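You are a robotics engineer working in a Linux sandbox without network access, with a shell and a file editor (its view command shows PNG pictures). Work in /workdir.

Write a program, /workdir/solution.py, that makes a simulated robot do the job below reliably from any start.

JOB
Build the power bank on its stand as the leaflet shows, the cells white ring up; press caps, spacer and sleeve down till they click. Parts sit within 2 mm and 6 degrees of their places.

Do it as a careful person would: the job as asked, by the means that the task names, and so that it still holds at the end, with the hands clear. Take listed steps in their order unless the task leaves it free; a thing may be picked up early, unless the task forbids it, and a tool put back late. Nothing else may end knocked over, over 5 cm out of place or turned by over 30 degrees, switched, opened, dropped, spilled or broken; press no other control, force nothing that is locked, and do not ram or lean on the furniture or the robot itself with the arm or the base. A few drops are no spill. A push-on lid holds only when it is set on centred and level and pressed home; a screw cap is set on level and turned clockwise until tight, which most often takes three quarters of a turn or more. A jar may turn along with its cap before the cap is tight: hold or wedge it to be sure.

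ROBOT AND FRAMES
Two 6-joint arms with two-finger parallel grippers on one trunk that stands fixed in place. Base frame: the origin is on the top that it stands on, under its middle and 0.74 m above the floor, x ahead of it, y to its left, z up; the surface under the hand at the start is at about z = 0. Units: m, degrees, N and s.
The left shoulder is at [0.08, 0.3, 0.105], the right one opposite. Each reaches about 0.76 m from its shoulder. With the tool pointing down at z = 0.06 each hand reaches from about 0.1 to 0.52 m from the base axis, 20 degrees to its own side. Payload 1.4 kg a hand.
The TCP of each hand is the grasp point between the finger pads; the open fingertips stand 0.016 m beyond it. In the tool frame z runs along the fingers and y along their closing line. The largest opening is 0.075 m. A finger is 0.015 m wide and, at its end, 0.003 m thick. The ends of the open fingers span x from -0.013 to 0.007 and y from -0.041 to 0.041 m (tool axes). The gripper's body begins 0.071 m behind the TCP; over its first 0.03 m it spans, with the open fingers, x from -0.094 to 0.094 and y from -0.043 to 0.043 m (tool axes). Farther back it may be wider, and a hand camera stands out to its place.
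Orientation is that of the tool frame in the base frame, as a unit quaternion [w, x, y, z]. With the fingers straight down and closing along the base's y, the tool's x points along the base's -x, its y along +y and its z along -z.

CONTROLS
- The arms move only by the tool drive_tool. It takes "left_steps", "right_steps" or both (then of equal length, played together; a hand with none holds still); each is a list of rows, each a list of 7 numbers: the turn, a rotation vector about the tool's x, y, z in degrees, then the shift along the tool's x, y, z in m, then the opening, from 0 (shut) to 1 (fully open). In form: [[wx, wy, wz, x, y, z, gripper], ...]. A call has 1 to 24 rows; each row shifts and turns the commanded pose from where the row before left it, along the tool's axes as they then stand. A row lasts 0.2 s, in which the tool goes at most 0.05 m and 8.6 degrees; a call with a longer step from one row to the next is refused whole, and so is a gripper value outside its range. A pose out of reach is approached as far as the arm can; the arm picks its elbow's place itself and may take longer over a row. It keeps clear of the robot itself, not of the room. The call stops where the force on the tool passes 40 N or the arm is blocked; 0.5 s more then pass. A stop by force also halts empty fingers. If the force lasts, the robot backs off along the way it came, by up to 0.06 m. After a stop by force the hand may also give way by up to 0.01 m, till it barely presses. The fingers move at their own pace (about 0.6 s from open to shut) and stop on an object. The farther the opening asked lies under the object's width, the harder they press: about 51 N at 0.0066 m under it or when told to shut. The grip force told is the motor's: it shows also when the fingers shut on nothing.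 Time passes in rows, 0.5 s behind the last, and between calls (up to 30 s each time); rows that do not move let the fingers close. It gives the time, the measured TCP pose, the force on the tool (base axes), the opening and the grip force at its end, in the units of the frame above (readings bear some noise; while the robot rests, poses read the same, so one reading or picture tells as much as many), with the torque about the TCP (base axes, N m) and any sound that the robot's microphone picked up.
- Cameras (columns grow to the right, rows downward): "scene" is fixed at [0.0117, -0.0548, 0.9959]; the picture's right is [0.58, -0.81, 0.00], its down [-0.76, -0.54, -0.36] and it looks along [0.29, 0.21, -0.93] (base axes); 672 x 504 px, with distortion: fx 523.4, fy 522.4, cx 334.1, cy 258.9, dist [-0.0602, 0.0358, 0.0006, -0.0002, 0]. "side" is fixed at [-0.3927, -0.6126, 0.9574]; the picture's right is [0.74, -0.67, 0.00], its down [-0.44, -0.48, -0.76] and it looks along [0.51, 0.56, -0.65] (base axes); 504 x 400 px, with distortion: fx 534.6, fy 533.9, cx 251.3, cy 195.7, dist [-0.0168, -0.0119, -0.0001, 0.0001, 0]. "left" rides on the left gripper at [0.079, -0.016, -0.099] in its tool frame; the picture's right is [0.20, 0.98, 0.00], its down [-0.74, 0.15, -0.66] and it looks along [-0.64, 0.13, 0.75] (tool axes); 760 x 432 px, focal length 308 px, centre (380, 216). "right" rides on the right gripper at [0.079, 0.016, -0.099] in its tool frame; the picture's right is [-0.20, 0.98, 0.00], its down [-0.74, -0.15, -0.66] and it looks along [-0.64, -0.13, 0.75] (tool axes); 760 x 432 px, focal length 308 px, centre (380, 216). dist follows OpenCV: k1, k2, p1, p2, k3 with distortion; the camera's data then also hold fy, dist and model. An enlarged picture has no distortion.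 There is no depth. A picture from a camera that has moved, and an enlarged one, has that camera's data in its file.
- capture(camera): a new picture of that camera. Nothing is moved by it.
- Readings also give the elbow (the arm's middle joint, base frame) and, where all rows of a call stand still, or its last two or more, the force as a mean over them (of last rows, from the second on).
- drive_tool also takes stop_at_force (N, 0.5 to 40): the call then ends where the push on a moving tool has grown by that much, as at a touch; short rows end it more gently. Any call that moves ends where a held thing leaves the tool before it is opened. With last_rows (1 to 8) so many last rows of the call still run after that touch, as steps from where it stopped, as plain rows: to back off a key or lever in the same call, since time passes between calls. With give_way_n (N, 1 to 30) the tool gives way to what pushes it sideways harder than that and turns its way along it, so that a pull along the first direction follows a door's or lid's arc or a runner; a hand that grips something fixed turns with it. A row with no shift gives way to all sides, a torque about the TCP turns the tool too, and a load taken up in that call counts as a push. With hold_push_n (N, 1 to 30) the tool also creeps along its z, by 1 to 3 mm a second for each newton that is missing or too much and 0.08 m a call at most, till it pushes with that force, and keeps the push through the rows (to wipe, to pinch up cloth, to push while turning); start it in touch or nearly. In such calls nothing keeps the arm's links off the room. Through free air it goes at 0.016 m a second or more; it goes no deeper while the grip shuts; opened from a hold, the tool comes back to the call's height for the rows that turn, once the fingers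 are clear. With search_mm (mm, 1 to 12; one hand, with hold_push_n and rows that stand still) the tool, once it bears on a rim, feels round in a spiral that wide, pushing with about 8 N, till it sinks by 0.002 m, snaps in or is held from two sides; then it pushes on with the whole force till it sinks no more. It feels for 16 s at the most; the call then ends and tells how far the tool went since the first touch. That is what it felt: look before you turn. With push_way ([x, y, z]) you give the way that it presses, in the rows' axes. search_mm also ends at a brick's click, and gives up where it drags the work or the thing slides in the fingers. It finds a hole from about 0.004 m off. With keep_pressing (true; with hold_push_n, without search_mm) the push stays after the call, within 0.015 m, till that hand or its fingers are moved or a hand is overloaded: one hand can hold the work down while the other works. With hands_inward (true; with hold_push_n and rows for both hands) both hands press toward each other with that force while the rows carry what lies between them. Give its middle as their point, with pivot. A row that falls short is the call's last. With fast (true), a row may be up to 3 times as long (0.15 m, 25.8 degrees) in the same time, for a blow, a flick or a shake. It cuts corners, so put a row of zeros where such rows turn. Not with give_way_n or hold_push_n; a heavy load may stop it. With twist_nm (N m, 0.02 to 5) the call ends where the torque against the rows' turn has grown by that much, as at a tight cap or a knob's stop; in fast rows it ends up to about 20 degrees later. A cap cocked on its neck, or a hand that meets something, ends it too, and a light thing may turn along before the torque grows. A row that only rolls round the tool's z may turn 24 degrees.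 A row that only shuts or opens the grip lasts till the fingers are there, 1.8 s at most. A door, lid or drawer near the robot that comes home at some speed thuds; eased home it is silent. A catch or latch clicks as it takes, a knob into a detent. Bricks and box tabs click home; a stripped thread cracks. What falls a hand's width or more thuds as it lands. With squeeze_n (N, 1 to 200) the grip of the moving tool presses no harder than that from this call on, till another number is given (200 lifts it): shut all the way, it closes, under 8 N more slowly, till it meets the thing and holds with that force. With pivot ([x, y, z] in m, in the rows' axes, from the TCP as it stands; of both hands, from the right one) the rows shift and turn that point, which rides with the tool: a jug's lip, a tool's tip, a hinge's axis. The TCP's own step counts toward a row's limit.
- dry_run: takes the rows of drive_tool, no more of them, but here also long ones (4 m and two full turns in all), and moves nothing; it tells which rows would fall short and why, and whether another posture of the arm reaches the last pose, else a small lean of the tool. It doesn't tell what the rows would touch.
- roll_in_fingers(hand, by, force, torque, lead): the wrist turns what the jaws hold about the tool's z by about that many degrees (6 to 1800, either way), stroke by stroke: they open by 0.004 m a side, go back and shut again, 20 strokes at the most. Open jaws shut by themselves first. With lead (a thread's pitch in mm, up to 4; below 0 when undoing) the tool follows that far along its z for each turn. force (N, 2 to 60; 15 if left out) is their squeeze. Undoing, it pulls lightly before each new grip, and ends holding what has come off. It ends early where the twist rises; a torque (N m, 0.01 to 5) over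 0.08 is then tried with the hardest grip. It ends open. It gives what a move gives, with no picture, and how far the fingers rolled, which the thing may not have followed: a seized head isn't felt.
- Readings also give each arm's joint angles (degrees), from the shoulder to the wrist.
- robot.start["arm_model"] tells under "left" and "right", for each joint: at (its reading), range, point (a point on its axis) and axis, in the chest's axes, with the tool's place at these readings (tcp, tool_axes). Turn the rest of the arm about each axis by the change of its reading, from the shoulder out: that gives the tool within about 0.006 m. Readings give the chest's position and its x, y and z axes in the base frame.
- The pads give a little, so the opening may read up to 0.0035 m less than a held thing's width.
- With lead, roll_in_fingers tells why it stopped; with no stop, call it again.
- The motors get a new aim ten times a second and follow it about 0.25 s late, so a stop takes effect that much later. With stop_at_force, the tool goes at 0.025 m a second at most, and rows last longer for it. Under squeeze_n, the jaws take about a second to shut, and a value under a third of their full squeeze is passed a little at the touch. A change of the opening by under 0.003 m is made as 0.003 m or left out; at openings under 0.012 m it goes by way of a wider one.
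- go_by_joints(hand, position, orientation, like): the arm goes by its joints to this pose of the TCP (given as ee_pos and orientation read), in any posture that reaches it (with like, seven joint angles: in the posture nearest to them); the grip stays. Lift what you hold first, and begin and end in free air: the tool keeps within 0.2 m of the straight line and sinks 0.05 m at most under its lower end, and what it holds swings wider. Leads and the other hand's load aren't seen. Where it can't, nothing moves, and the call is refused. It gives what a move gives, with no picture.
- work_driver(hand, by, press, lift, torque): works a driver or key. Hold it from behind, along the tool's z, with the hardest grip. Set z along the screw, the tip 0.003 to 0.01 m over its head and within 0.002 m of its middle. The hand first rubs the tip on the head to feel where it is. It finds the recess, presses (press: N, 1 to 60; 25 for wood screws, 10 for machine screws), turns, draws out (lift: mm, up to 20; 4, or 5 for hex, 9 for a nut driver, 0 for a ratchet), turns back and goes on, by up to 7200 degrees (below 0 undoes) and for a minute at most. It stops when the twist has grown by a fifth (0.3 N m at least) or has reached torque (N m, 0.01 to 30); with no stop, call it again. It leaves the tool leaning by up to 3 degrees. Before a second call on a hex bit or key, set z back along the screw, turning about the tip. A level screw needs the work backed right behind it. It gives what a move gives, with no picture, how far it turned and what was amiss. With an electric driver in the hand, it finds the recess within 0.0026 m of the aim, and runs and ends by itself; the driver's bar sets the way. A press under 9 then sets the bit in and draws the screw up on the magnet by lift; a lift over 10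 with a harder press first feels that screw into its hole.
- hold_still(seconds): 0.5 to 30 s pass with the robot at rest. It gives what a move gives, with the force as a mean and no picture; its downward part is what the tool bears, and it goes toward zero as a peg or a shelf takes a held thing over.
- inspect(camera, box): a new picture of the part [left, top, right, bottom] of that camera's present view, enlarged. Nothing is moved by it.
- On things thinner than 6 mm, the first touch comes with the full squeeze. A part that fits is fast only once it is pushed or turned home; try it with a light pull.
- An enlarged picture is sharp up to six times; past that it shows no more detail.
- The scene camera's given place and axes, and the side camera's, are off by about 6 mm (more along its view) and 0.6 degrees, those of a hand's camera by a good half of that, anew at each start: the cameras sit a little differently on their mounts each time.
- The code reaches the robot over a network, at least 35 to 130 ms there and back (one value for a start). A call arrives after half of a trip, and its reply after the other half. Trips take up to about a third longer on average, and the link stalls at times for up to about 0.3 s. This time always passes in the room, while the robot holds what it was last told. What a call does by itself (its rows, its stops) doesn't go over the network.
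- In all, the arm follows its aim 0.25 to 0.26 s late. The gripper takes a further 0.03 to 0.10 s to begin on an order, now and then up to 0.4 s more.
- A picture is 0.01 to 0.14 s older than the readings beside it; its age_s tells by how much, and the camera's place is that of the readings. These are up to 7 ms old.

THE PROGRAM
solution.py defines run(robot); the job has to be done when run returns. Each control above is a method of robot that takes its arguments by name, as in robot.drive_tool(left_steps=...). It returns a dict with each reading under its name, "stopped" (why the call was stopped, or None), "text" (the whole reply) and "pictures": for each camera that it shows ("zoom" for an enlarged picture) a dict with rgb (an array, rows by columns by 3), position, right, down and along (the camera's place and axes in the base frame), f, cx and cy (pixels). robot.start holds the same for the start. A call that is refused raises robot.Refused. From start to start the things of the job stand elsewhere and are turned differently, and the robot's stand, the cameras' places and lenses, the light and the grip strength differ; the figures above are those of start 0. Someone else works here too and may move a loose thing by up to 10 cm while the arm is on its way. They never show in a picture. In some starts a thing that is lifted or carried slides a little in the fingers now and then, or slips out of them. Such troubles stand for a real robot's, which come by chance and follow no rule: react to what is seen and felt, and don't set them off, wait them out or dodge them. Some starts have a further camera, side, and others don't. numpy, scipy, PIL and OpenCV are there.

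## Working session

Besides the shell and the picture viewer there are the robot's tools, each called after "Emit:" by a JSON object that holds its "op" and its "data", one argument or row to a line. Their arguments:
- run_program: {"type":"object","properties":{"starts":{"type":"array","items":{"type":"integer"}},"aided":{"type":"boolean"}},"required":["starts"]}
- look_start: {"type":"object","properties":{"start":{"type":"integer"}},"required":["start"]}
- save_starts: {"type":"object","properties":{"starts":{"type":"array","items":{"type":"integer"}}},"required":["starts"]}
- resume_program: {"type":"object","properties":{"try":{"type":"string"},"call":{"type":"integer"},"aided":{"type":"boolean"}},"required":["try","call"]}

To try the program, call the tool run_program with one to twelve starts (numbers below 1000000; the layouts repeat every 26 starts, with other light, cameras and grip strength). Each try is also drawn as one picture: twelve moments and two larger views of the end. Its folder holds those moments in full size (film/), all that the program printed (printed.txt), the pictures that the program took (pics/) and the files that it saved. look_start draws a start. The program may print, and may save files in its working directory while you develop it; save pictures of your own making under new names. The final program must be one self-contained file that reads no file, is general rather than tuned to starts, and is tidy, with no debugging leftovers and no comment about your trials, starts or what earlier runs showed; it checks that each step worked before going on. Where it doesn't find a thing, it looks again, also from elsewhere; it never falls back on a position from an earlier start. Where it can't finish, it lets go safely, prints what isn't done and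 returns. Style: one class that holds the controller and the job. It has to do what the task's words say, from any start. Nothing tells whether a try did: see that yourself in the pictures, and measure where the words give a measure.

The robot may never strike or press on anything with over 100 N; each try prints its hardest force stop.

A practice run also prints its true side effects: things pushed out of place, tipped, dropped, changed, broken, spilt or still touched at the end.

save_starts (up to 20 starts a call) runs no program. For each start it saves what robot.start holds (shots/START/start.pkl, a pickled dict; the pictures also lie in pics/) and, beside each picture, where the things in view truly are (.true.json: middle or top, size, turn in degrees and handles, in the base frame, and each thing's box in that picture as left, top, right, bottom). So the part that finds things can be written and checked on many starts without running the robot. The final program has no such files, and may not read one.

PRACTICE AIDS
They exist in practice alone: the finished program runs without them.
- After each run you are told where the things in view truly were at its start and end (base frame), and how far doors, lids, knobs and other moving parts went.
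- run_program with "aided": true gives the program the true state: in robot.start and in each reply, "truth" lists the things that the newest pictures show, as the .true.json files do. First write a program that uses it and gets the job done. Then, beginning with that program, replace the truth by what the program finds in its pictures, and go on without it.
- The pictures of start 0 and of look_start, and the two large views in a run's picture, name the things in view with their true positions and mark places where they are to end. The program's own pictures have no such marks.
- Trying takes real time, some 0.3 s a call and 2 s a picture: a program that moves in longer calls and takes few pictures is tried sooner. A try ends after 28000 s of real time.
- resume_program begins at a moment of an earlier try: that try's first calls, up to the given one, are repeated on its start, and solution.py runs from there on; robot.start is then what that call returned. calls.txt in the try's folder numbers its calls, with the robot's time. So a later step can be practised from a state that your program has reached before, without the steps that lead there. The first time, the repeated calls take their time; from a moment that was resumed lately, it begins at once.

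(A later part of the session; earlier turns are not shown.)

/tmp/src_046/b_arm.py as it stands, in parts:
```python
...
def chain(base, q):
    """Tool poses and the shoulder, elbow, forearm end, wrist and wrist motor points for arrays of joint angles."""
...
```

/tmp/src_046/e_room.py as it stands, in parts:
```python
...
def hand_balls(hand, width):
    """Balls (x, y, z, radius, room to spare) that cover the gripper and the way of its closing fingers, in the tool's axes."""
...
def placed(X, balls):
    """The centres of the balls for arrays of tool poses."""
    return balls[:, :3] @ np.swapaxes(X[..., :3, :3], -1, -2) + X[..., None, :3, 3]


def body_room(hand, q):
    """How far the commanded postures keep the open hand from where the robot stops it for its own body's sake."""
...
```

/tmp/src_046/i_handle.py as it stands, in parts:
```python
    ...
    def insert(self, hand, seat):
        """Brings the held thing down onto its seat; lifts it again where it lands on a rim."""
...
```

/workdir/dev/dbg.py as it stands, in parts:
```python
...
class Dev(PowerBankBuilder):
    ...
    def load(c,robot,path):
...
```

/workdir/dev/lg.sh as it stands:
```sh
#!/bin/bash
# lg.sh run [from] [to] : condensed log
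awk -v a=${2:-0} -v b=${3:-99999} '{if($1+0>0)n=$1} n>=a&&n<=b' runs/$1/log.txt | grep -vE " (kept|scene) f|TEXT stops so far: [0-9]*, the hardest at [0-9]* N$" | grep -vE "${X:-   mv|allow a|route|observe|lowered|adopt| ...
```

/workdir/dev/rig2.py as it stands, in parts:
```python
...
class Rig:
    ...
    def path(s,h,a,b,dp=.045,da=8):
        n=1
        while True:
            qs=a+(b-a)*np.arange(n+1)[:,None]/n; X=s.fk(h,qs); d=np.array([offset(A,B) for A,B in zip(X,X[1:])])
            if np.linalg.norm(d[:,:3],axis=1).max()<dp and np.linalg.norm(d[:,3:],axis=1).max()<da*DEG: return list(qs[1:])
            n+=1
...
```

Emit:
{"op": "run_program", "data": {
  "starts": [15,16,18,19,20,22,23,24],
  "aided": true
}}

```text
start 15: the program ran to its end; ended at 899 s after 544 calls; force stops 0; side effects: none; picture: runs/046_start15/film.png
truly, at the start (base frame, m): steel assembly stand middle [0.336, 0.365, 0.009], turned -88.0 degrees; copper contact plate middle [0.295, 0.535, 0.015], turned -90.0 degrees; purple round cell middle [0.249, 0.339, 0.033], turned -53.0 degrees; purple round cell middle [0.419, 0.155, 0.033], turned 44.0 degrees; purple round cell middle [0.213, 0.297, 0.033], turned -76.0 degrees; purple round cell middle [0.417, 0.345, 0.033], turned 153.0 degrees; purple round cell middle [0.179, 0.137, 0.033], turned -27.0 degrees; red cell bridge middle [0.087, 0.548, 0.008], turned -58.0 degrees; green charger board middle [0.407, 0.535, 0.018], turned -90.0 degrees; black foot cap middle [0.239, 0.535, 0.018], turned -90.0 degrees; white cell spacer middle [0.15, 0.221, 0.011], turned 16.0 degrees; blue metal sleeve middle [0.446, 0.042, 0.015], turned -91.0 degrees; grey top cap middle [0.176, 0.408, 0.004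], turned 170.0 degrees; orange dust cap middle [0.448, 0.254, 0.005], turned 22.0 degrees; orange dust cap middle [0.289, 0.142, 0.005], turned 78.0 degrees; teal phone back middle [0.324, -0.19, 0.031], turned -90.0 degrees
truly, at the end (base frame, m): steel assembly stand middle [0.336, 0.365, 0.009], turned -88.0 degrees; copper contact plate middle [0.336, 0.365, 0.021], turned -88.0 degrees; purple round cell middle [0.337, 0.323, 0.055], turned 112.0 degrees; purple round cell middle [0.336, 0.344, 0.055], turned 80.0 degrees; purple round cell middle [0.335, 0.385, 0.055], turned -20.0 degrees; purple round cell middle [0.336, 0.364, 0.055], turned -157.0 degrees; purple round cell middle [0.334, 0.406, 0.055], turned -127.0 degrees; red cell bridge middle [0.336, 0.364, 0.087], turned -88.0 degrees; green charger board middle [0.336, 0.364, 0.095], turned -88.0 degrees; black foot cap middle [0.336, 0.365, 0.019], turned -88.0 degrees; white cell spacer middle [0.336, 0.365, 0.032], turned 92.0 degrees; blue metal sleeve middle [0.336, 0.365, 0.062], turned -88.0 degrees; grey top cap middle [0.336, 0.365, 0.105], turned 92.0 degrees; orange dust cap middle [0.337, 0.339, 0.108], turned 92.0 degrees; orange dust cap middle [0.335, 0.391, 0.108], turned -88.0 degrees; black cell holder middle [0.354, 0.155, 0.008], turned -90.0 degrees
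cell: the cell is not where it was
sleeve: the sleeve is not where it was
The power bank is built.

start 16: the program ran to its end; ended at 848 s after 538 calls; force stops 0; side effects: none; picture: runs/046_start16/film.png
truly, at the start (base frame, m): steel assembly stand middle [0.304, 0.161, 0.009], turned 86.0 degrees; copper contact plate middle [0.255, 0.384, 0.015], turned -103.0 degrees; purple round cell middle [0.381, 0.106, 0.033], turned -54.0 degrees; purple round cell middle [0.182, -0.1, 0.033], turned 134.0 degrees; purple round cell middle [0.392, 0.027, 0.033], turned -114.0 degrees; purple round cell middle [0.225, 0.063, 0.033], turned -160.0 degrees; purple round cell middle [0.152, 0.043, 0.033], turned 115.0 degrees; red cell bridge middle [0.436, 0.208, 0.008], turned 132.0 degrees; green charger board middle [0.364, 0.359, 0.018], turned -103.0 degrees; black foot cap middle [0.2, 0.396, 0.018], turned -103.0 degrees; white cell spacer middle [0.184, 0.127, 0.011], turned 1.0 degrees; blue metal sleeve middle [0.466, -0.094, 0.015], turned -67.0 degrees; grey top cap middle [0.248, -0.074, 0.004], turned -81.0 degrees; orange dust cap middle [0.175, 0.172, 0.005], turned -11.0 degrees; orange dust cap middle [0.273, 0.012, 0.005], turned 151.0 degrees; teal phone back middle [0.324, -0.39, 0.031], turned -90.0 degrees
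truly, at the end (base frame, m): steel assembly stand middle [0.304, 0.161, 0.009], turned 86.0 degrees; copper contact plate middle [0.304, 0.162, 0.021], turned 86.0 degrees; purple round cell middle [0.303, 0.162, 0.055], turned -92.0 degrees; purple round cell middle [0.305, 0.183, 0.055], turned 44.0 degrees; purple round cell middle [0.306, 0.203, 0.055], turned 115.0 degrees; purple round cell middle [0.302, 0.14, 0.055], turned -118.0 degrees; purple round cell middle [0.301, 0.12, 0.055], turned 122.0 degrees; red cell bridge middle [0.233, 0.398, 0.021], turned -152.0 degrees; green charger board middle [0.233, 0.398, 0.029], turned -152.0 degrees; black foot cap middle [0.304, 0.161, 0.019], turned 86.0 degrees; white cell spacer middle [0.304, 0.161, 0.032], turned -94.0 degrees; blue metal sleeve middle [0.466, -0.094, 0.015], turned -67.0 degrees; grey top cap middle [0.248, -0.074, 0.004], turned -81.0 degrees; orange dust cap middle [0.175, 0.172, 0.005], turned -11.0 degrees; orange dust cap middle [0.273, 0.012, 0.005], turned 151.0 degrees; long parts board middle [0.282, 0.377, 0.007], turned -103.0 degrees
board: the board is not home
board: the board is not where it was
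board: the board was not gripped well
board: the board was not gripped well
board: the board was not gripped well
board: the board was not gripped well
board: the board was not gripped well
board: the board was not gripped well
board: the board was not gripped well
board: the board was not gripped well
Giving up: the board could not be fitted.
Not fitted: board, sleeve, top cap, dust cap.

start 18: the program ran to its end; ended at 659 s after 387 calls; force stops 0; side effects: none; picture: runs/046_start18/film.png
truly, at the start (base frame, m): steel assembly stand middle [0.363, 0.243, 0.009], turned -59.0 degrees; copper contact plate middle [0.194, 0.476, 0.015], turned -103.0 degrees; purple round cell middle [0.433, 0.385, 0.033], turned -172.0 degrees; purple round cell middle [0.213, -0.026, 0.033], turned 63.0 degrees; purple round cell middle [0.228, 0.132, 0.033], turned 165.0 degrees; purple round cell middle [0.464, 0.233, 0.033], turned 106.0 degrees; purple round cell middle [0.22, 0.09, 0.033], turned 99.0 degrees; red cell bridge middle [0.28, 0.554, 0.011], turned -103.0 degrees; green charger board middle [0.303, 0.451, 0.018], turned -103.0 degrees; black foot cap middle [0.139, 0.488, 0.018], turned -103.0 degrees; white cell spacer middle [0.175, 0.208, 0.011], turned 127.0 degrees; blue metal sleeve middle [0.443, 0.024, 0.015], turned 87.0 degrees; grey top cap middle [0.278, 0.019, 0.004], turned 79.0 degrees; orange dust cap middle [0.199, 0.014, 0.005], turned -64.0 degrees; orange dust cap middle [0.387, -0.1, 0.005], turned -19.0 degrees; teal phone back middle [0.324, -0.29, 0.031], turned -90.0 degrees
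truly, at the end (base frame, m): steel assembly stand middle [0.363, 0.243, 0.009], turned -59.0 degrees; copper contact plate middle [0.363, 0.243, 0.021], turned 121.0 degrees; purple round cell middle [0.352, 0.261, 0.055], turned 88.0 degrees; purple round cell middle [0.363, 0.243, 0.055], turned 112.0 degrees; purple round cell middle [0.385, 0.207, 0.055], turned -134.0 degrees; purple round cell middle [0.341, 0.278, 0.055], turned -29.0 degrees; purple round cell middle [0.374, 0.225, 0.055], turned 132.0 degrees; red cell bridge middle [0.363, 0.243, 0.087], turned 121.0 degrees; green charger board middle [0.363, 0.243, 0.095], turned 121.0 degrees; black foot cap middle [0.363, 0.243, 0.019], turned 121.0 degrees; white cell spacer middle [0.363, 0.243, 0.032], turned 121.0 degrees; blue metal sleeve middle [0.168, -0.094, 0.015], turned 1.0 degrees; grey top cap middle [0.278, 0.019, 0.004], turned 79.0 degrees; orange dust cap middle [0.199, 0.014, 0.005], turned -64.0 degrees; orange dust cap middle [0.387, -0.1, 0.005], turned -19.0 degrees; new socket board middle [0.289, -0.155, 0.015], turned -90.0 degrees
sleeve: the right arm was stopped: out of reach
sleeve: the right arm was stopped: out of reach
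sleeve: the right arm was stopped: out of reach
sleeve: the right arm was stopped: out of reach
sleeve: the right arm was stopped: out of reach
sleeve: the right arm was stopped: out of reach
sleeve: the right arm was stopped: out of reach
sleeve: the right arm was stopped: out of reach
sleeve: the right arm was stopped: out of reach
sleeve: the right arm was stopped: out of reach
withdrawing: the right arm was stopped: out of reach
withdrawing: the right arm was stopped: out of reach
withdrawing: the right arm was stopped: out of reach
Giving up: the sleeve could not be fitted.
Not fitted: sleeve, top cap, dust cap.

start 19: the program ran to its end; ended at 822 s after 534 calls; force stops 0; side effects: none; picture: runs/046_start19/film.png
truly, at the start (base frame, m): steel assembly stand middle [0.241, 0.49, 0.009], turned -103.0 degrees; copper contact plate middle [0.158, 0.699, 0.015], turned -82.0 degrees; purple round cell middle [0.359, 0.514, 0.033], turned 162.0 degrees; purple round cell middle [0.156, 0.17, 0.033], turned -12.0 degrees; purple round cell middle [0.356, 0.43, 0.033], turned 30.0 degrees; purple round cell middle [0.187, 0.32, 0.033], turned 79.0 degrees; purple round cell middle [0.32, 0.15, 0.033], turned 166.0 degrees; red cell bridge middle [0.097, 0.426, 0.008], turned 1.0 degrees; green charger board middle [0.269, 0.714, 0.018], turned -82.0 degrees; black foot cap middle [0.103, 0.691, 0.018], turned -82.0 degrees; white cell spacer middle [0.402, 0.453, 0.011], turned -91.0 degrees; blue metal sleeve middle [0.378, 0.251, 0.043], turned -94.0 degrees; grey top cap middle [0.11, 0.548, 0.004], turned -31.0 degrees; orange dust cap middle [0.423, 0.192, 0.005], turned -90.0 degrees; orange dust cap middle [0.196, 0.263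, 0.005], turned -126.0 degrees; long parts board middle [0.186, 0.702, 0.007], turned -82.0 degrees
truly, at the end (base frame, m): steel assembly stand middle [0.241, 0.49, 0.009], turned -103.0 degrees; copper contact plate middle [0.241, 0.491, 0.021], turned -104.0 degrees; purple round cell middle [0.241, 0.491, 0.055], turned 168.0 degrees; purple round cell middle [0.236, 0.47, 0.055], turned 134.0 degrees; purple round cell middle [0.25, 0.531, 0.055], turned 157.0 degrees; purple round cell middle [0.231, 0.45, 0.055], turned 106.0 degrees; purple round cell middle [0.246, 0.511, 0.055], turned -24.0 degrees; red cell bridge middle [0.241, 0.49, 0.087], turned 77.0 degrees; green charger board middle [0.241, 0.491, 0.095], turned -103.0 degrees; black foot cap middle [0.241, 0.49, 0.019], turned -103.0 degrees; white cell spacer middle [0.241, 0.49, 0.032], turned -103.0 degrees; blue metal sleeve middle [0.241, 0.49, 0.062], turned -103.0 degrees; grey top cap middle [0.241, 0.49, 0.105], turned 77.0 degrees; orange dust cap middle [0.247, 0.516, 0.108], turned -102.0 degrees; orange dust cap middle [0.235, 0.465, 0.108], turned -104.0 degrees; new socket board middle [0.239, 0.095, 0.015], turned -90.0 degrees
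cell: the left arm was stopped: stopped in row 9 (left hand): the held thing left the tool; the commanded pose is now the measured one
dust cap: the dust cap is not where it was
The power bank is built.

start 20: the program ran to its end; ended at 1088 s after 662 calls; force stops 1, the hardest at 56 N; side effects: none; picture: runs/046_start20/film.png
truly, at the start (base frame, m): steel assembly stand middle [0.294, 0.167, 0.009], turned -86.0 degrees; copper contact plate middle [0.311, 0.379, 0.015], turned -88.0 degrees; purple round cell middle [0.452, 0.174, 0.033], turned 5.0 degrees; purple round cell middle [0.42, 0.131, 0.033], turned 148.0 degrees; purple round cell middle [0.272, -0.022, 0.033], turned -119.0 degrees; purple round cell middle [0.303, -0.144, 0.033], turned 120.0 degrees; purple round cell middle [0.441, -0.053, 0.033], turned -107.0 degrees; red cell bridge middle [0.367, 0.381, 0.013], turned -88.0 degrees; green charger board middle [0.423, 0.382, 0.018], turned -88.0 degrees; black foot cap middle [0.255, 0.378, 0.018], turned -88.0 degrees; white cell spacer middle [0.155, 0.262, 0.011], turned -68.0 degrees; blue metal sleeve middle [0.142, 0.038, 0.015], turned 151.0 degrees; grey top cap middle [0.136, -0.114, 0.004], turned -14.0 degrees; orange dust cap middle [0.475, -0.127, 0.005], turned 81.0 degrees; orange dust cap middle [0.255, -0.084, 0.005], turned -149.0 degrees; teal phone back middle [0.324, -0.39, 0.031], turned -90.0 degrees
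truly, at the end (base frame, m): steel assembly stand middle [0.294, 0.167, 0.009], turned -86.0 degrees; copper contact plate middle [0.294, 0.167, 0.021], turned -86.0 degrees; purple round cell middle [0.294, 0.167, 0.055], turned 51.0 degrees; purple round cell middle [0.295, 0.146, 0.055], turned -18.0 degrees; purple round cell middle [0.297, 0.125, 0.055], turned -48.0 degrees; purple round cell middle [0.293, 0.188, 0.055], turned 90.0 degrees; purple round cell middle [0.291, 0.209, 0.055], turned -153.0 degrees; red cell bridge middle [0.294, 0.167, 0.087], turned 94.0 degrees; green charger board middle [0.294, 0.167, 0.095], turned -86.0 degrees; black foot cap middle [0.294, 0.167, 0.019], turned 94.0 degrees; white cell spacer middle [0.294, 0.167, 0.032], turned -86.0 degrees; blue metal sleeve middle [0.294, 0.167, 0.062], turned 94.0 degrees; grey top cap middle [0.294, 0.167, 0.105], turned -86.0 degrees; orange dust cap middle [0.296, 0.141, 0.108], turned 94.0 degrees; orange dust cap middle [0.292, 0.193, 0.108], turned -87.0 degrees; long parts board middle [0.339, 0.38, 0.007], turned -88.0 degrees
plate: the left arm was stopped: stopped in row 20 (left hand): the held thing left the tool; the commanded pose is now the measured one
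plate: the left arm was stopped: stopped in row 18 (left hand): the held thing left the tool; the commanded pose is now the measured one
spacer: the left arm was stopped: out of reach
spacer: the left arm was stopped: stopped in row 18 (left hand): the held thing left the tool; the commanded pose is now the measured one
board: the left arm was stopped: stopped in row 14 (left hand): the held thing left the tool; the commanded pose is now the measured one
The power bank is built.

start 22: the program ran to its end; ended at 1032 s after 669 calls; force stops 0; side effects: none; picture: runs/046_start22/film.png
truly, at the start (base frame, m): steel assembly stand middle [0.206, 0.341, 0.009], turned 94.0 degrees; copper contact plate middle [0.3, 0.552, 0.015], turned -76.0 degrees; purple round cell middle [0.312, 0.286, 0.033], turned -157.0 degrees; purple round cell middle [0.484, 0.066, 0.033], turned 85.0 degrees; purple round cell middle [0.26, 0.212, 0.033], turned -64.0 degrees; purple round cell middle [0.418, 0.43, 0.033], turned -82.0 degrees; purple round cell middle [0.431, 0.266, 0.033], turned 24.0 degrees; red cell bridge middle [0.075, 0.55, 0.008], turned 67.0 degrees; green charger board middle [0.408, 0.578, 0.018], turned -76.0 degrees; black foot cap middle [0.245, 0.539, 0.018], turned -76.0 degrees; white cell spacer middle [0.266, 0.096, 0.011], turned -53.0 degrees; blue metal sleeve middle [0.348, 0.381, 0.015], turned -90.0 degrees; grey top cap middle [0.042, 0.145, 0.004], turned -10.0 degrees; orange dust cap middle [0.087, 0.031, 0.005], turned 30.0 degrees; orange dust cap middle [0.204, -0.008, 0.005], turned -148.0 degrees; teal phone back middle [0.324, -0.19, 0.031], turned -90.0 degrees
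truly, at the end (base frame, m): steel assembly stand middle [0.206, 0.341, 0.009], turned 94.0 degrees; copper contact plate middle [0.206, 0.341, 0.021], turned -86.0 degrees; purple round cell middle [0.203, 0.383, 0.055], turned 49.0 degrees; purple round cell middle [0.208, 0.32, 0.055], turned -39.0 degrees; purple round cell middle [0.205, 0.362, 0.055], turned 170.0 degrees; purple round cell middle [0.209, 0.299, 0.055], turned 95.0 degrees; purple round cell middle [0.206, 0.341, 0.055], turned 61.0 degrees; red cell bridge middle [0.206, 0.341, 0.087], turned -86.0 degrees; green charger board middle [0.206, 0.34, 0.095], turned -86.0 degrees; black foot cap middle [0.206, 0.341, 0.019], turned -86.0 degrees; white cell spacer middle [0.206, 0.341, 0.032], turned 94.0 degrees; blue metal sleeve middle [0.206, 0.341, 0.062], turned 94.0 degrees; grey top cap middle [0.206, 0.341, 0.105], turned 94.0 degrees; orange dust cap middle [0.208, 0.315, 0.108], turned -87.0 degrees; orange dust cap middle [0.204, 0.367, 0.108], turned -88.0 degrees; long parts board middle [0.327, 0.559, 0.007], turned -76.0 degrees
bridge: the left arm was stopped: stopped in row 11 (left hand): the held thing left the tool; the commanded pose is now the measured one
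bridge: the left arm was stopped: stopped in row 6 (left hand): the held thing left the tool; the commanded pose is now the measured one
top cap: the left arm has no clear way
top cap: the left arm has no clear way
top cap: the top cap was not gripped well
top cap: the top cap was not gripped well
The power bank is built.

start 23: the program ran to its end; ended at 410 s after 281 calls; force stops 0; side effects: none; picture: runs/046_start23/film.png
truly, at the start (base frame, m): steel assembly stand middle [0.315, 0.148, 0.009], turned 98.0 degrees; copper contact plate middle [0.259, 0.344, 0.015], turned -85.0 degrees; purple round cell middle [0.235, -0.059, 0.033], turned -90.0 degrees; purple round cell middle [0.138, -0.085, 0.033], turned 78.0 degrees; purple round cell middle [0.141, -0.131, 0.033], turned -151.0 degrees; purple round cell middle [0.464, -0.19, 0.033], turned 124.0 degrees; purple round cell middle [0.474, -0.108, 0.033], turned -23.0 degrees; red cell bridge middle [0.111, 0.169, 0.008], turned -175.0 degrees; green charger board middle [0.371, 0.354, 0.018], turned -85.0 degrees; black foot cap middle [0.203, 0.339, 0.018], turned -85.0 degrees; white cell spacer middle [0.472, 0.197, 0.011], turned 93.0 degrees; blue metal sleeve middle [0.42, -0.038, 0.043], turned -90.0 degrees; grey top cap middle [0.098, 0.089, 0.004], turned 10.0 degrees; orange dust cap middle [0.423, 0.18, 0.005], turned -18.0 degrees; orange dust cap middle [0.429, 0.091, 0.005], turned -43.0 degrees; teal phone back middle [0.324, -0.39, 0.031], turned -90.0 degrees
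truly, at the end (base frame, m): steel assembly stand middle [0.315, 0.148, 0.009], turned 98.0 degrees; copper contact plate middle [0.259, 0.344, 0.015], turned -85.0 degrees; purple round cell middle [0.235, -0.059, 0.033], turned -90.0 degrees; purple round cell middle [0.138, -0.085, 0.033], turned 78.0 degrees; purple round cell middle [0.141, -0.131, 0.033], turned -151.0 degrees; purple round cell middle [0.464, -0.19, 0.033], turned 124.0 degrees; purple round cell middle [0.474, -0.108, 0.033], turned -23.0 degrees; red cell bridge middle [0.111, 0.169, 0.008], turned -175.0 degrees; green charger board middle [0.371, 0.354, 0.018], turned -85.0 degrees; black foot cap middle [0.203, 0.339, 0.018], turned -85.0 degrees; white cell spacer middle [0.472, 0.197, 0.011], turned 93.0 degrees; blue metal sleeve middle [0.42, -0.038, 0.043], turned -90.0 degrees; grey top cap middle [0.098, 0.089, 0.004], turned 10.0 degrees; orange dust cap middle [0.423, 0.18, 0.005], turned -18.0 degrees; orange dust cap middle [0.429, 0.091, 0.005], turned -43.0 degrees; long parts board middle [0.287, 0.346, 0.007], turned -85.0 degrees
foot cap: the foot cap was not gripped well
foot cap: the foot cap was not gripped well
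foot cap: the foot cap is not where it was
foot cap: the foot cap is not where it was
foot cap: the foot cap is not where it was
foot cap: the foot cap is not where it was
foot cap: the foot cap was not gripped well
foot cap: the foot cap is not where it was
foot cap: the foot cap is not where it was
foot cap: the foot cap was not gripped well
Giving up: the foot cap could not be fitted.
Not fitted: foot cap, plate, spacer, cell, bridge, board, sleeve, top cap, dust cap.

start 24: the program ran to its end; ended at 863 s after 512 calls; force stops 0; side effects: none; picture: runs/046_start24/film.png
truly, at the start (base frame, m): steel assembly stand middle [0.404, 0.04, 0.009], turned 24.0 degrees; copper contact plate middle [0.295, 0.282, 0.015], turned -90.0 degrees; purple round cell middle [0.411, -0.31, 0.033], turned -80.0 degrees; purple round cell middle [0.262, 0.126, 0.033], turned -52.0 degrees; purple round cell middle [0.484, -0.252, 0.033], turned -3.0 degrees; purple round cell middle [0.286, -0.207, 0.033], turned -118.0 degrees; purple round cell middle [0.212, -0.057, 0.033], turned 90.0 degrees; red cell bridge middle [0.157, 0.112, 0.008], turned -149.0 degrees; green charger board middle [0.407, 0.283, 0.018], turned -90.0 degrees; black foot cap middle [0.239, 0.282, 0.018], turned -90.0 degrees; white cell spacer middle [0.179, -0.246, 0.011], turned 169.0 degrees; blue metal sleeve middle [0.441, -0.136, 0.043], turned -93.0 degrees; grey top cap middle [0.226, -0.005, 0.004], turned 171.0 degrees; orange dust cap middle [0.189, -0.316, 0.005], turned -86.0 degrees; orange dust cap middle [0.274, -0.067, 0.005], turned 21.0 degrees; long parts board middle [0.323, 0.283, 0.007], turned -90.0 degrees
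truly, at the end (base frame, m): steel assembly stand middle [0.404, 0.04, 0.009], turned 24.0 degrees; copper contact plate middle [0.404, 0.04, 0.021], turned -157.0 degrees; purple round cell middle [0.442, 0.056, 0.055], turned -136.0 degrees; purple round cell middle [0.366, 0.023, 0.055], turned -86.0 degrees; purple round cell middle [0.423, 0.048, 0.055], turned -11.0 degrees; purple round cell middle [0.404, 0.04, 0.055], turned -83.0 degrees; purple round cell middle [0.385, 0.031, 0.055], turned 118.0 degrees; red cell bridge middle [0.404, 0.04, 0.087], turned 24.0 degrees; green charger board middle [0.404, 0.039, 0.095], turned -156.0 degrees; black foot cap middle [0.404, 0.04, 0.019], turned -156.0 degrees; white cell spacer middle [0.404, 0.04, 0.032], turned 24.0 degrees; blue metal sleeve middle [0.404, 0.04, 0.062], turned -156.0 degrees; grey top cap middle [0.404, 0.04, 0.105], turned 24.0 degrees; orange dust cap middle [0.428, 0.05, 0.108], turned -157.0 degrees; orange dust cap middle [0.38, 0.029, 0.108], turned 23.0 degrees; long parts board middle [0.323, 0.283, 0.007], turned -90.0 degrees
The power bank is built.
```

```bash
cd /workdir; grep -n "TROUBLE" runs/046_start16/log.txt | head -3; n=$(grep -m1 "PLAN board" runs/046_start16/log.txt | cut -d' ' -f1); X="   mv|allow a|route|adopt|fingers" W=150 dev/lg.sh 046_start16 $n $((n+75)) | head -90
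```

```text
668:287 TROUBLE the board is not home
680:303 TROUBLE the board is not where it was
768:339 TROUBLE the board was not gripped well
263 observe spacer left f494 OK m0.82 s0.10 [-0.8 -0.1 -0.4 -0.2 -0.0 0.1]
263 observe stand left f494 OK m0.75 s0.44 [-0.2 0.0 0.4 -0.0 0.1 -0.1]
263 observe cell left f494 NO None
263 observe cell left f494 NO None
263 observe bridge left f494 OK m0.99 s1.00 [0.3 -0.1 -0.4 0.1 0.2 0.0]
263 misfit bridge [0.3 -0.1 0.7 0.1 0.2 0.0] F []
263 fitted bridge True 0
   TRUE bridge [0.0 0.0 87.0] [0.079, 0.094] yaw 0.0 tilt 0
SNAP bridge1 263
263 PLAN board [354 356 13] tilt 0 left w18 skew [0 0] tip [0 0 -2] lean -0 roll 0 cost 0.0 seat 0/-1
266 observe board left f307 OK m0.97 s1.00 [0.3 -1.8 0.8 -0.2 -0.2 -0.0]
268 observe board left f588 OK m0.94 s1.00 [-1.5 -0.8 0.7 0.0 0.2 -0.2]
269 lowered [0.63 -0.17 -0.18 0.19 -0.17 0.13]
270 width board 18.40
274 observe board left f556 OK m0.93 s0.80 [-1.0 -0.1 0.3 0.8 0.3 0.1]
275 observe bridge left f307 OK m1.00 s1.00 [0.3 -1.4 -0.7 -0.1 -0.0 -0.1]
275 observe stand left f307 OK m0.97 s0.39 [-0.5 0.1 0.1 0.0 0.1 -0.1]
277 observe board left f491 OK m0.90 s0.80 [-0.1 -0.1 0.2 0.1 0.2 -0.0]
277 observe board left f491 OK m0.90 s0.80 [-0.1 -0.1 0.3 0.1 0.3 0.0]
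277 observe bridge left f491 OK m1.00 s0.38 [-1.6 1.2 -0.4 0.1 -0.0 0.1]
277 observe stand left f491 OK m0.76 s0.43 [-0.0 -0.0 -0.1 -0.0 -0.0 0.0]
277 align board [2.17 -2.75 0.00 0.04 0.42 -0.41] 3.77
279 observe board left f500 OK m0.88 s0.80 [0.1 -0.0 -0.1 -0.1 -0.3 -0.0]
279 observe board left f500 OK m0.77 s0.80 [-0.1 0.1 -1.3 -0.1 2.0 0.3]
279 observe bridge left f500 OK m1.00 s0.38 [-1.1 0.5 0.7 0.0 0.1 0.3]
279 observe stand left f500 OK m0.75 s0.42 [-0.1 0.1 -0.3 0.0 -0.0 -0.0]
279 align board [-0.18 -1.23 -0.00 -0.20 -0.50 -0.25] 1.45
281 observe board left f487 OK m0.83 s0.81 [-0.1 -0.0 0.1 0.0 0.1 -0.0]
281 observe board left f487 OK m0.83 s0.81 [-0.1 -0.0 0.2 0.1 0.3 0.0]
281 observe bridge left f487 OK m1.00 s0.26 [1.0 -0.0 0.0 0.1 -0.1 -0.3]
281 observe stand left f487 OK m0.75 s0.45 [0.0 0.0 -0.1 -0.0 -0.1 -0.1]
281 align board [-0.01 0.57 0.00 0.28 -0.27 0.17] 0.72
282 misfit board [0.4 0.8 3.6 0.2 -0.4 0.3] F [-0.7]
283 misfit board [0.1 0.9 1.9 -0.1 -0.1 0.3] F [2.0]
284 observe board left f508 OK m0.90 s0.81 [-0.0 -0.0 0.1 0.1 0.1 -0.0]
284 observe bridge left f508 OK m1.00 s0.37 [0.2 0.2 0.5 -0.0 -0.1 -0.1]
284 observe stand left f508 OK m0.74 s0.42 [-0.2 0.3 -0.8 0.1 -0.0 0.1]
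284 misfit board [-0.1 0.7 1.8 -0.0 -0.1 0.3] F [2.0]
287 observe bridge left f504 NO m0.22 s0.79 [1.3 2.2 1.4 0.5 -0.3 -0.0]
287 observe stand left f504 NO m0.59 s0.49 [0.5 0.7 -0.3 0.0 -0.1 0.1]
287 observe board left f504 NO m0.34 s1.00 [3.9 6.9 6.5 0.6 0.6 0.2]
287 observe board left f504 OK m0.92 s0.97 [0.1 1.8 31.3 -0.2 1.3 0.3]
287 misfit board [-0.1 1.4 31.2 -0.4 1.4 0.3] F []
287 fitted board False 0
287 TROUBLE the board is not home
SNAP search301 301
301 PLAN board [292 159 121] tilt 1 left w18 skew [0 0] tip [0 0 -1] lean -9 roll 1 cost 0.4 seat 0/1
   TEXT heard: thud
303 observe board left f307 NO m0.16 s1.00 [-1.6 -10.8 0.7 -0.1 0.2 6.4]
303 observe board left f307 NO m0.20 s1.00 [1.2 -15.2 -6.5 -0.2 0.1 -0.8]
303 LOST board [292 159 126]
303 TROUBLE the board is not where it was
SNAP search316 316
316 rough board [292 159 5]
   TRUTH board [233 399 29] z [0.024, 0.034] yaw -152.0 tilt 0 | est [292 159 5] yaw 0 tilt 0
SNAP close323 323
323 identify board 80:18/60 99:0/0 76:0/39 103:0/27 80:0/26 99:0/0 0r:0/1 0:0/0 179:0/0 74:23/58 105:27/59
323 IDENT False
   TRUTH board [233 399 29] z [0.024, 0.034] yaw -152.0 tilt 0 | est [276 132 37] yaw 56 tilt 106
323 rough board [231 405 12]
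   TRUTH board [233 399 29] z [0.024, 0.034] yaw -152.0 tilt 0 | est [225 398 21] yaw -154 tilt 43
SNAP close331 331
331 identify board 42:1/50 137:236/84 25:345/74 154:207/66 36:0/46 143:266/85 0r:835/87 1:847/92 178:474/93 1:871/93 178:474/93
331 IDENT True
   TRUTH board [233 399 29] z [0.024, 0.034] yaw -152.0 tilt 0 | est [224 399 30] yaw -153 tilt 1
331 PLAN board [224 399 25] tilt 1 left w18 skew [0 0] tip [0 0 -2] lean 0 roll 1 cost 1.3 seat 0/1
333 observe board left f307 OK m0.96 s1.00 [1.0 -0.4 0.1 -0.0 -0.0 -0.3]
335 observe board left f592 OK m0.96 s1.00 [-0.9 -0.4 0.6 0.2 0.4 -0.1]
336 lowered [1.66 -0.72 0.33 -0.12 0.36 -0.21]
337 width board 24.90
```

```bash
cd /workdir; n=$(grep -m1 "HOOK" runs/046_start18/log.txt | cut -d' ' -f1); X="allow a|adopt|fingers" W=260 dev/lg.sh 046_start18 $n $((n+40)) | head -60
```

```text
323 label [np.float64(0.85), np.float64(0.69)]
323 HOOK 1 0 1 20 19.34 929.49
323 route left 0.0 [60 -9 13 -65 8 14 -65 15 29]
325    mv l 39 t570 d [-124.6 23.9 16.0 -70.5 46.4 46.5] miss [-0.04 0.88 -1.48 1.48 0.06 0.10] F [-0.2 0.0 1.3]
326 observe sleeve left f307 OK m0.83 s0.95 [1.0 3.8 -0.7 -0.0 0.4 -1.0]
326 observe sleeve left f307 OK m0.83 s0.95 [1.1 3.9 -0.9 0.1 0.4 -1.0]
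327    mv l 6 t572 d [4.8 3.8 1.1 -10.0 -2.8 4.5] miss [0.23 0.27 -0.13 -0.93 0.10 0.18] F [-0.3 -0.8 1.6]
328 observe sleeve left f511 OK m0.96 s0.89 [0.4 1.0 1.0 0.3 0.4 -0.5]
329    mv l 13 t576 d [3.6 4.9 -1.8 -4.8 -2.5 3.3] miss [0.23 -0.40 -0.35 -0.39 -0.22 0.05] F [-1.8 1.7 0.0]
329 hooked [-1.62 6.04 -0.21 -0.56 -0.50 -0.95]
330    mv l 16 t580 d [3.1 -1.3 -6.9 7.3 -2.0 3.3] miss [-0.08 0.85 -0.57 0.49 -0.54 -0.15] F [-1.3 1.1 -1.1]
331 width sleeve 1.00
332    mv l 5 t583 d [0.0 -2.0 -2.2 4.2 0.0 0.0] miss [0.00 1.18 0.00 0.02 0.10 0.00] F [-0.4 0.2 -2.4]
333 observe sleeve left f307 OK m0.96 s0.69 [-0.5 0.4 4.8 0.3 2.8 0.2]
333 turning [170 -37 15] 7.68
333 route left 0.0 [-53 21 12 -76 -15 51 -76 -11 56]
335    mv l 30 t591 d [-22.8 -33.8 40.1 -18.8 -52.0 44.9] miss [0.05 0.74 0.35 0.96 -0.08 -0.10] F [0.7 0.1 0.7]
336    mv l 6 t593 d [-0.1 3.2 2.6 -7.9 0.1 0.1] miss [0.35 -0.07 -0.35 -1.23 0.12 0.10] F [-1.5 -0.1 2.3]
338    mv l 16 t598 d [1.6 2.0 9.7 -10.5 -1.8 1.0] miss [0.27 0.55 0.01 -1.70 -0.18 0.30] F [0.0 -0.2 1.5]
339    mv l 8 t600 d [2.2 -13.4 2.7 12.2 -1.8 1.3] miss [0.46 -0.17 -0.15 -1.23 -0.16 0.25] F [0.6 -1.5 -0.2]
340    mv l 6 t602 d [3.1 -11.8 1.1 11.3 -2.5 1.9] miss [-0.36 0.05 0.12 -1.33 0.30 -0.17] F [-0.3 -1.8 0.3]
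341 observe sleeve left f307 OK m0.84 s0.92 [4.7 2.1 15.3 -0.0 2.7 -0.3]
341 route left 0.0 [-68 -38 52 60 -8 13 60 -8 13]
344    mv l 55 t615 d [128.0 20.9 -59.8 92.1 18.4 -107.2] miss [-0.50 -0.52 0.36 0.76 0.20 0.10] F [-0.6 -1.5 -0.6]
345 label [np.float64(0.87), np.float64(0.71)]
345 HOOK 0 1 1 22 2.82 32.32
345 route right 0.0 [-60 -9 13 -5 5 43 -5 5 43]
   TEXT right hand out of reach, approached as far as the arm can: row 17 (row 17: the arm would meet the robot's body; short by 0.005 m and 1.0 degrees)
   TEXT right hand out of reach, approached as far as the arm can: row 1 (row 1: the arm would meet the robot's body; short by 0.006 m and 4.0 degrees)
347    mv r 19 t620 d [55.5 13.9 30.2 -8.4 51.5 -27.1] miss [-2.65 0.19 -3.89 1.16 -6.12 2.58] F [13.6 -9.1 8.5]
347 TROUBLE the right arm was stopped: out of reach
347 route right 0.0 [-7 5 39 -60 -8 13 -60 -8 13]
348    mv r 18 t625 d [-52.7 -13.3 -26.3 6.5 -44.8 23.5] miss [-3.50 0.38 4.86 -2.04 2.70 -2.70] F [0.0 0.0 -1.5]
SNAP search360 360
361 route right 0.0 [-64 -8 18 -60 -8 13 -60 -8 13]
362    mv r 2 t628 d [3.5 -0.5 -4.9 2.0 -2.7 2.6] miss [0.50 -1.02 -0.84 0.56 -1.00 0.70] F [0.5 -0.5 -1.5]
363 label [np.float64(0.87), np.float64(0.71)]
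363 HOOK 0 1 1 18 2.84 14.32
363 route right 0.0 [-60 -9 12 -4 -32 58 -18 -30 63]
   TEXT right hand out of reach, approached as far as the arm can: row 19 (row 19: the arm would meet the robot's body; short by 0.006 m and 0.0 degrees)
   TEXT right hand out of reach, approached as far as the arm can: row 1 (row 1: the arm would meet the robot's body; short by 0.01 m and 2.0 degrees)
```

```bash
cd /workdir; grep -E "foot cap|holder" runs/046_start23/log.txt | cut -c1-170 | head -70
```

```text
36 adopt holder scene f1337 OK m1.00 s1.00 [0.0 0.0 0.0 0.0 0.0 0.0]
36 observe holder kept f307 OK m1.00 s0.36 [0.6 -0.3 -0.5 -0.0 0.1 -0.1]
36 observe holder kept f307 OK m0.99 s0.71 [-0.7 0.1 -0.2 -0.1 -0.1 -0.1]
36 observe holder kept f307 OK m0.95 s0.83 [0.2 -0.0 -0.4 0.2 0.1 0.0]
36 observe holder kept f307 OK m1.00 s1.00 [-0.2 -0.1 -0.0 0.1 -0.2 0.1]
36 observe holder scene f1337 OK m0.64 s1.00 [0.1 0.4 0.7 -0.0 0.0 -0.1]
36 adopt foot cap kept f307 OK m0.81 s0.85 [0.0 0.0 0.0 0.0 0.0 0.0]
36 observe foot cap kept f307 NO m0.01 s1.00 [0.1 -0.1 -0.0 0.0 -0.0 0.0]
36 observe foot cap scene f1337 NO m0.05 s1.00 [1.1 -0.1 0.2 -0.0 0.0 0.2]
36 observe foot cap kept f307 NO None
36 observe foot cap scene f1337 NO m0.01 s1.00 [0.1 0.1 -0.1 0.0 0.0 0.0]
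36 observe holder scene f1337 OK m0.65 s1.00 [-0.0 0.2 0.6 0.0 -0.0 0.0]
36 observe foot cap kept f307 NO m0.27 s1.00 [0.5 -3.3 0.2 0.1 -0.2 0.0]
36 observe foot cap scene f1337 NO m0.06 s1.00 [0.3 -1.1 1.3 -0.1 -0.0 -0.1]
36 observe foot cap kept f307 NO None
36 observe foot cap scene f1337 NO m0.03 s1.00 [0.1 -0.1 0.1 -0.0 0.0 -0.0]
36 PLAN foot cap [325 -344 14] tilt 0 right w29 skew [0 0] tip [0 0 4] lean 20 roll -0 cost 4.8 seat 0/1
39 observe foot cap right f307 OK m0.66 s0.88 [-2.7 -9.9 1.8 -0.2 -0.6 -0.3]
39 observe foot cap right f307 OK m0.72 s0.84 [-6.7 -9.0 5.0 -0.1 -0.1 -0.7]
41 observe foot cap right f591 NO m0.39 s1.00 [-1.5 -1.4 -1.3 0.0 0.3 -0.5]
53 width foot cap 17.00
55 TROUBLE the foot cap was not gripped well
68 PLAN foot cap [320 -351 14] tilt 0 right w29 skew [0 0] tip [-32 0 4] lean 20 roll -0 cost 7.8 seat 0/1
70 observe foot cap right f307 OK m0.61 s1.00 [0.1 1.8 -2.4 0.2 0.5 -0.1]
70 observe foot cap right f307 NO m0.51 s1.00 [18.6 0.9 -12.5 0.3 1.3 1.9]
72 observe foot cap right f792 NO m0.39 s1.00 [-1.7 1.5 -2.8 0.2 0.6 -0.0]
81 width foot cap 0.00
83 TROUBLE the foot cap was not gripped well
96 PLAN foot cap [321 -350 14] tilt 0 right w29 skew [0 0] tip [0 0 3] lean -10 roll -0 cost 8.6 aside
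98 observe foot cap right f307 NO m0.53 s1.00 [13.9 -0.2 -0.8 -0.1 -1.4 0.4]
98 observe foot cap right f307 NO m0.55 s1.00 [4.9 -0.4 -4.0 0.0 0.0 0.6]
98 LOST foot cap [321 -350 19]
98 TROUBLE the foot cap is not where it was
111 rough foot cap [291 -428 14]
114 observe holder kept f307 NO None
   TRUTH foot cap [203 339 18] z [0.013, 0.023] yaw -85.0 tilt 0 | est [293 -427 11] yaw -3 tilt 159
119 observe foot cap kept f794 NO m0.38 s1.00 [-1.4 1.3 7.2 -6.3 -4.9 -2.0]
119 observe foot cap kept f982 NO m0.37 s1.00 [-0.9 0.9 3.6 10.1 -5.4 -0.8]
119 observe foot cap kept f794 OK m0.70 s1.00 [-1.3 -0.6 -8.6 -11.0 4.2 1.9]
119 observe foot cap kept f982 NO m0.38 s0.99 [-1.2 0.8 -3.0 10.5 5.1 1.4]
119 observe foot cap kept f794 NO m0.11 s0.37 [8.3 5.0 -21.2 7.3 -16.3 1.2]
119 observe foot cap kept f982 OK m1.00 s0.14 [0.4 2.7 -0.4 0.1 0.2 1.8]
119 observe foot cap kept f794 NO m0.13 s0.37 [5.4 -1.6 21.1 10.3 16.7 -2.1]
119 observe foot cap kept f982 OK m1.00 s0.14 [0.6 -3.8 0.6 -0.4 -0.3 -1.8]
119 observe foot cap kept f794 NO m0.13 s0.68 [3.2 3.0 -6.2 -0.1 -6.5 -1.0]
119 observe foot cap kept f982 OK m1.00 s0.14 [0.4 2.6 0.2 0.1 -0.1 1.6]
119 observe foot cap kept f794 NO m0.11 s0.70 [4.0 -3.1 6.1 1.0 7.9 0.0]
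119 observe foot cap kept f982 OK m1.00 s0.14 [0.4 -2.6 -0.2 -0.2 0.1 -1.5]
119 observe foot cap kept f794 OK m0.71 s1.00 [-3.1 -1.5 4.2 -0.2 -0.6 3.2]
119 observe foot cap kept f982 NO m0.40 s0.91 [-0.5 2.9 -0.5 0.1 0.4 2.7]
119 observe foot cap kept f794 OK m0.69 s1.00 [-2.2 3.0 -4.3 -0.2 0.6 -3.2]
119 observe foot cap kept f982 NO m0.40 s0.92 [1.2 -4.3 0.8 0.0 -0.4 -2.6]
119 observe foot cap kept f794 OK m0.71 s1.00 [-0.2 -0.3 0.6 -0.7 0.2 0.1]
119 observe foot cap kept f982 NO m0.38 s0.92 [-0.1 0.3 2.8 -0.7 0.8 0.1]
119 observe foot cap kept f794 OK m0.69 s1.00 [-1.1 1.8 -0.7 -0.4 -0.2 -0.1]
119 observe foot cap kept f982 NO m0.41 s0.90 [1.7 -1.5 -2.2 -1.8 -0.4 -0.5]
119 observe foot cap kept f794 OK m0.70 s1.00 [2.0 -0.9 1.0 -1.2 -0.2 -0.1]
119 observe foot cap kept f982 NO m0.40 s0.91 [3.5 5.2 -3.5 0.2 0.6 -0.2]
119 observe foot cap kept f794 OK m0.69 s1.00 [1.2 1.8 -0.5 -0.3 0.0 0.0]
119 observe foot cap kept f982 NO m0.41 s0.92 [4.9 -6.1 4.3 -0.4 -0.8 0.4]
119 identify foot cap 159:0/37 20:123/70 149:55/22 30:66/22 161:55/22 18:66/22 0r:141/70 180r:107/68 8:123/70 171:94/68 0:126/70 179:97/68
119 observe foot cap kept f794 OK m0.71 s1.00 [-3.1 -1.5 4.2 -0.2 -0.6 3.2]
119 observe foot cap kept f982 NO m0.36 s0.97 [1.4 4.7 -4.0 2.8 -0.1 0.2]
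   TRUTH foot cap [203 339 18] z [0.013, 0.023] yaw -85.0 tilt 0 | est [290 -428 5] yaw -0 tilt 0
119 PLAN foot cap [290 -428 0] tilt 0 right w29 skew [0 0] tip [0 0 3] lean 0 roll 0 cost 8.5 aside
122 observe foot cap right f307 NO m0.48 s1.00 [-4.3 2.6 1.5 -0.6 0.2 -0.2]
122 observe foot cap right f307 NO m0.41 s1.00 [-0.8 1.5 -4.9 0.3 0.2 -0.1]
122 LOST foot cap [290 -428 5]
122 TROUBLE the foot cap is not where it was
135 rough foot cap [291 -426 18]
```

```bash
cd /workdir; grep -E "TEXT right hand out|TEXT left hand out" runs/046_start*/log.txt | cut -c1-200 | head -12; grep -B6 -A3 "TEXT left hand out" runs/046_start20/log.txt | cut -c1-200; cat > /tmp/t2.py <<'E'
import sys; sys.path.insert(0,'/workdir/dev')
from ana import *
def moves(run):
    f=open('/workdir/runs/'+run+'/moves.pkl','rb'); M=[]
    while 1:
        try: M.append(pickle.load(f))
        except EOFError: return M
for run,ns in (('046_start18',(346,)),):
    for m in moves(run):
        if m['n'] in ns:
            h=Record(base=BASES[m['hand']])
            print(m['n'],m['r1']/DEG)
            for q in m['aims'][-5:]:
                X,J=chain(h.base,q); print(q/DEG,X[:3,3],body_room(h,q), X[:3,2],X[:3,0])
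            b=hand_balls(h,.075); X,J=chain(h.base,m['r1']); p=placed(X,b); print(J); print(p[-11:])
E
python3 /tmp/t2.py
```

```text
runs/046_start18/log.txt:   TEXT right hand out of reach, approached as far as the arm can: row 17 (row 17: the arm would meet the robot's body; short by 0.005 m and 1.0 degrees)
runs/046_start18/log.txt:   TEXT right hand out of reach, approached as far as the arm can: row 1 (row 1: the arm would meet the robot's body; short by 0.006 m and 4.0 degrees)
runs/046_start18/log.txt:   TEXT right hand out of reach, approached as far as the arm can: row 19 (row 19: the arm would meet the robot's body; short by 0.006 m and 0.0 degrees)
runs/046_start18/log.txt:   TEXT right hand out of reach, approached as far as the arm can: row 1 (row 1: the arm would meet the robot's body; short by 0.01 m and 2.0 degrees)
runs/046_start18/log.txt:   TEXT right hand out of reach, approached as far as the arm can: row 3 (row 3: the arm would meet the robot's body; short by 0.006 m and 0.0 degrees)
runs/046_start18/log.txt:   TEXT right hand out of reach, approached as far as the arm can: row 1 (row 1: the arm would meet the robot's body; short by 0.003 m and 2.0 degrees)
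runs/046_start18/log.txt:   TEXT right hand out of reach, approached as far as the arm can: row 3 (row 3: the arm would meet the robot's body; short by 0.007 m and 0.0 degrees)
runs/046_start18/log.txt:   TEXT right hand out of reach, approached as far as the arm can: row 3 (row 3: the arm would meet the robot's body; short by 0.007 m and 0.0 degrees)
runs/046_start18/log.txt:   TEXT right hand out of reach, approached as far as the arm can: row 3 (row 3: the arm would meet the robot's body; short by 0.007 m and 0.0 degrees)
runs/046_start18/log.txt:   TEXT right hand out of reach, approached as far as the arm can: row 2 (row 2: the arm would meet the robot's body; short by 0.004 m and 0.0 degrees)
runs/046_start18/log.txt:   TEXT right hand out of reach, approached as far as the arm can: row 3 (row 3: the arm would meet the robot's body; short by 0.008 m and 0.0 degrees)
runs/046_start18/log.txt:   TEXT right hand out of reach, approached as far as the arm can: row 3 (row 3: the arm would meet the robot's body; short by 0.007 m and 0.0 degrees)
197 PLAN spacer [166 262 0] tilt 0 left w22 skew [0 0] tip [0 0 11] lean -20 roll 0 cost 5.7 seat 0/-1
197 route left 0.0 [-43 24 6 -42 -8 41 -42 -8 41]
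198    mv l 8 t328 d [0.8 -32.1 34.1 0.6 -5.5 -16.6] miss [0.55 -0.45 -0.24 0.34 -0.11 0.73] F [0.4 -0.8 0.0]
199 observe spacer left f307 OK m1.00 s1.00 [-0.7 0.2 -1.3 0.2 0.0 -0.2]
200    mv l 4 t330 d [-0.6 2.4 4.1 -6.1 0.3 -0.6] miss [0.33 0.14 -0.03 0.20 0.13 -0.16] F [0.9 0.2 1.0]
201 observe spacer left f525 OK m0.99 s1.00 [0.4 -0.5 -0.2 0.0 -0.0 -0.0]
   TEXT left hand out of reach, approached as far as the arm can: row 4 (row 4: the arm would meet the robot's body; short by 0.004 m and 0.0 degrees)
203    mv l 9 t332 d [-0.5 2.8 3.7 -6.8 -0.2 0.0] miss [0.19 -2.03 -2.95 5.30 0.28 -0.24] F [0.2 0.1 1.7]
203 TROUBLE the left arm was stopped: out of reach
203 route left 0.0 [-42 -5 45 30 -8 13 30 -8 13]
346 [ -7.5   5.1  38.9  76.   44.7 -23.5]
[-10.315   4.76   39.992  74.581  45.937 -23.607] [ 0.201 -0.217  0.082] 0.018436626289630536 [-0.207  0.768 -0.606] [-0.974 -0.106  0.198]
[ -7.811   5.389  41.356  74.204  48.265 -24.83 ] [ 0.194 -0.206  0.081] 0.01382351469665707 [-0.238  0.786 -0.571] [-0.969 -0.149  0.198]
[ -5.971   5.85   42.358  73.926  49.974 -25.728] [ 0.189 -0.198  0.081] 0.010509689137996655 [-0.261  0.797 -0.545] [-0.964 -0.18   0.198]
[ -4.847   6.132  42.97   73.757  51.018 -26.277] [ 0.185 -0.193  0.08 ] 0.008522872348483933 [-0.274  0.803 -0.528] [-0.96  -0.198  0.197]
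[ -4.469   6.227  43.175  73.7    51.369 -26.462] [ 0.184 -0.192  0.08 ] 0.00786190726570089 [-0.279  0.805 -0.523] [-0.959 -0.204  0.197]
[[ 0.08  -0.303  0.105]
 [ 0.103 -0.306  0.368]
 [ 0.319 -0.334  0.241]
 [ 0.282 -0.329  0.177]
 [ 0.325 -0.335  0.152]]
[[ 0.226 -0.241  0.142]
 [ 0.229 -0.22   0.088]
 [ 0.248 -0.229  0.094]
 [ 0.287 -0.237  0.098]
 [ 0.147 -0.288  0.174]
 [ 0.172 -0.288  0.15 ]
 [ 0.2   -0.279  0.141]
 [ 0.265 -0.28   0.136]
 [ 0.274 -0.306  0.158]
 [ 0.282 -0.329  0.177]
 [ 0.291 -0.354  0.198]]
```

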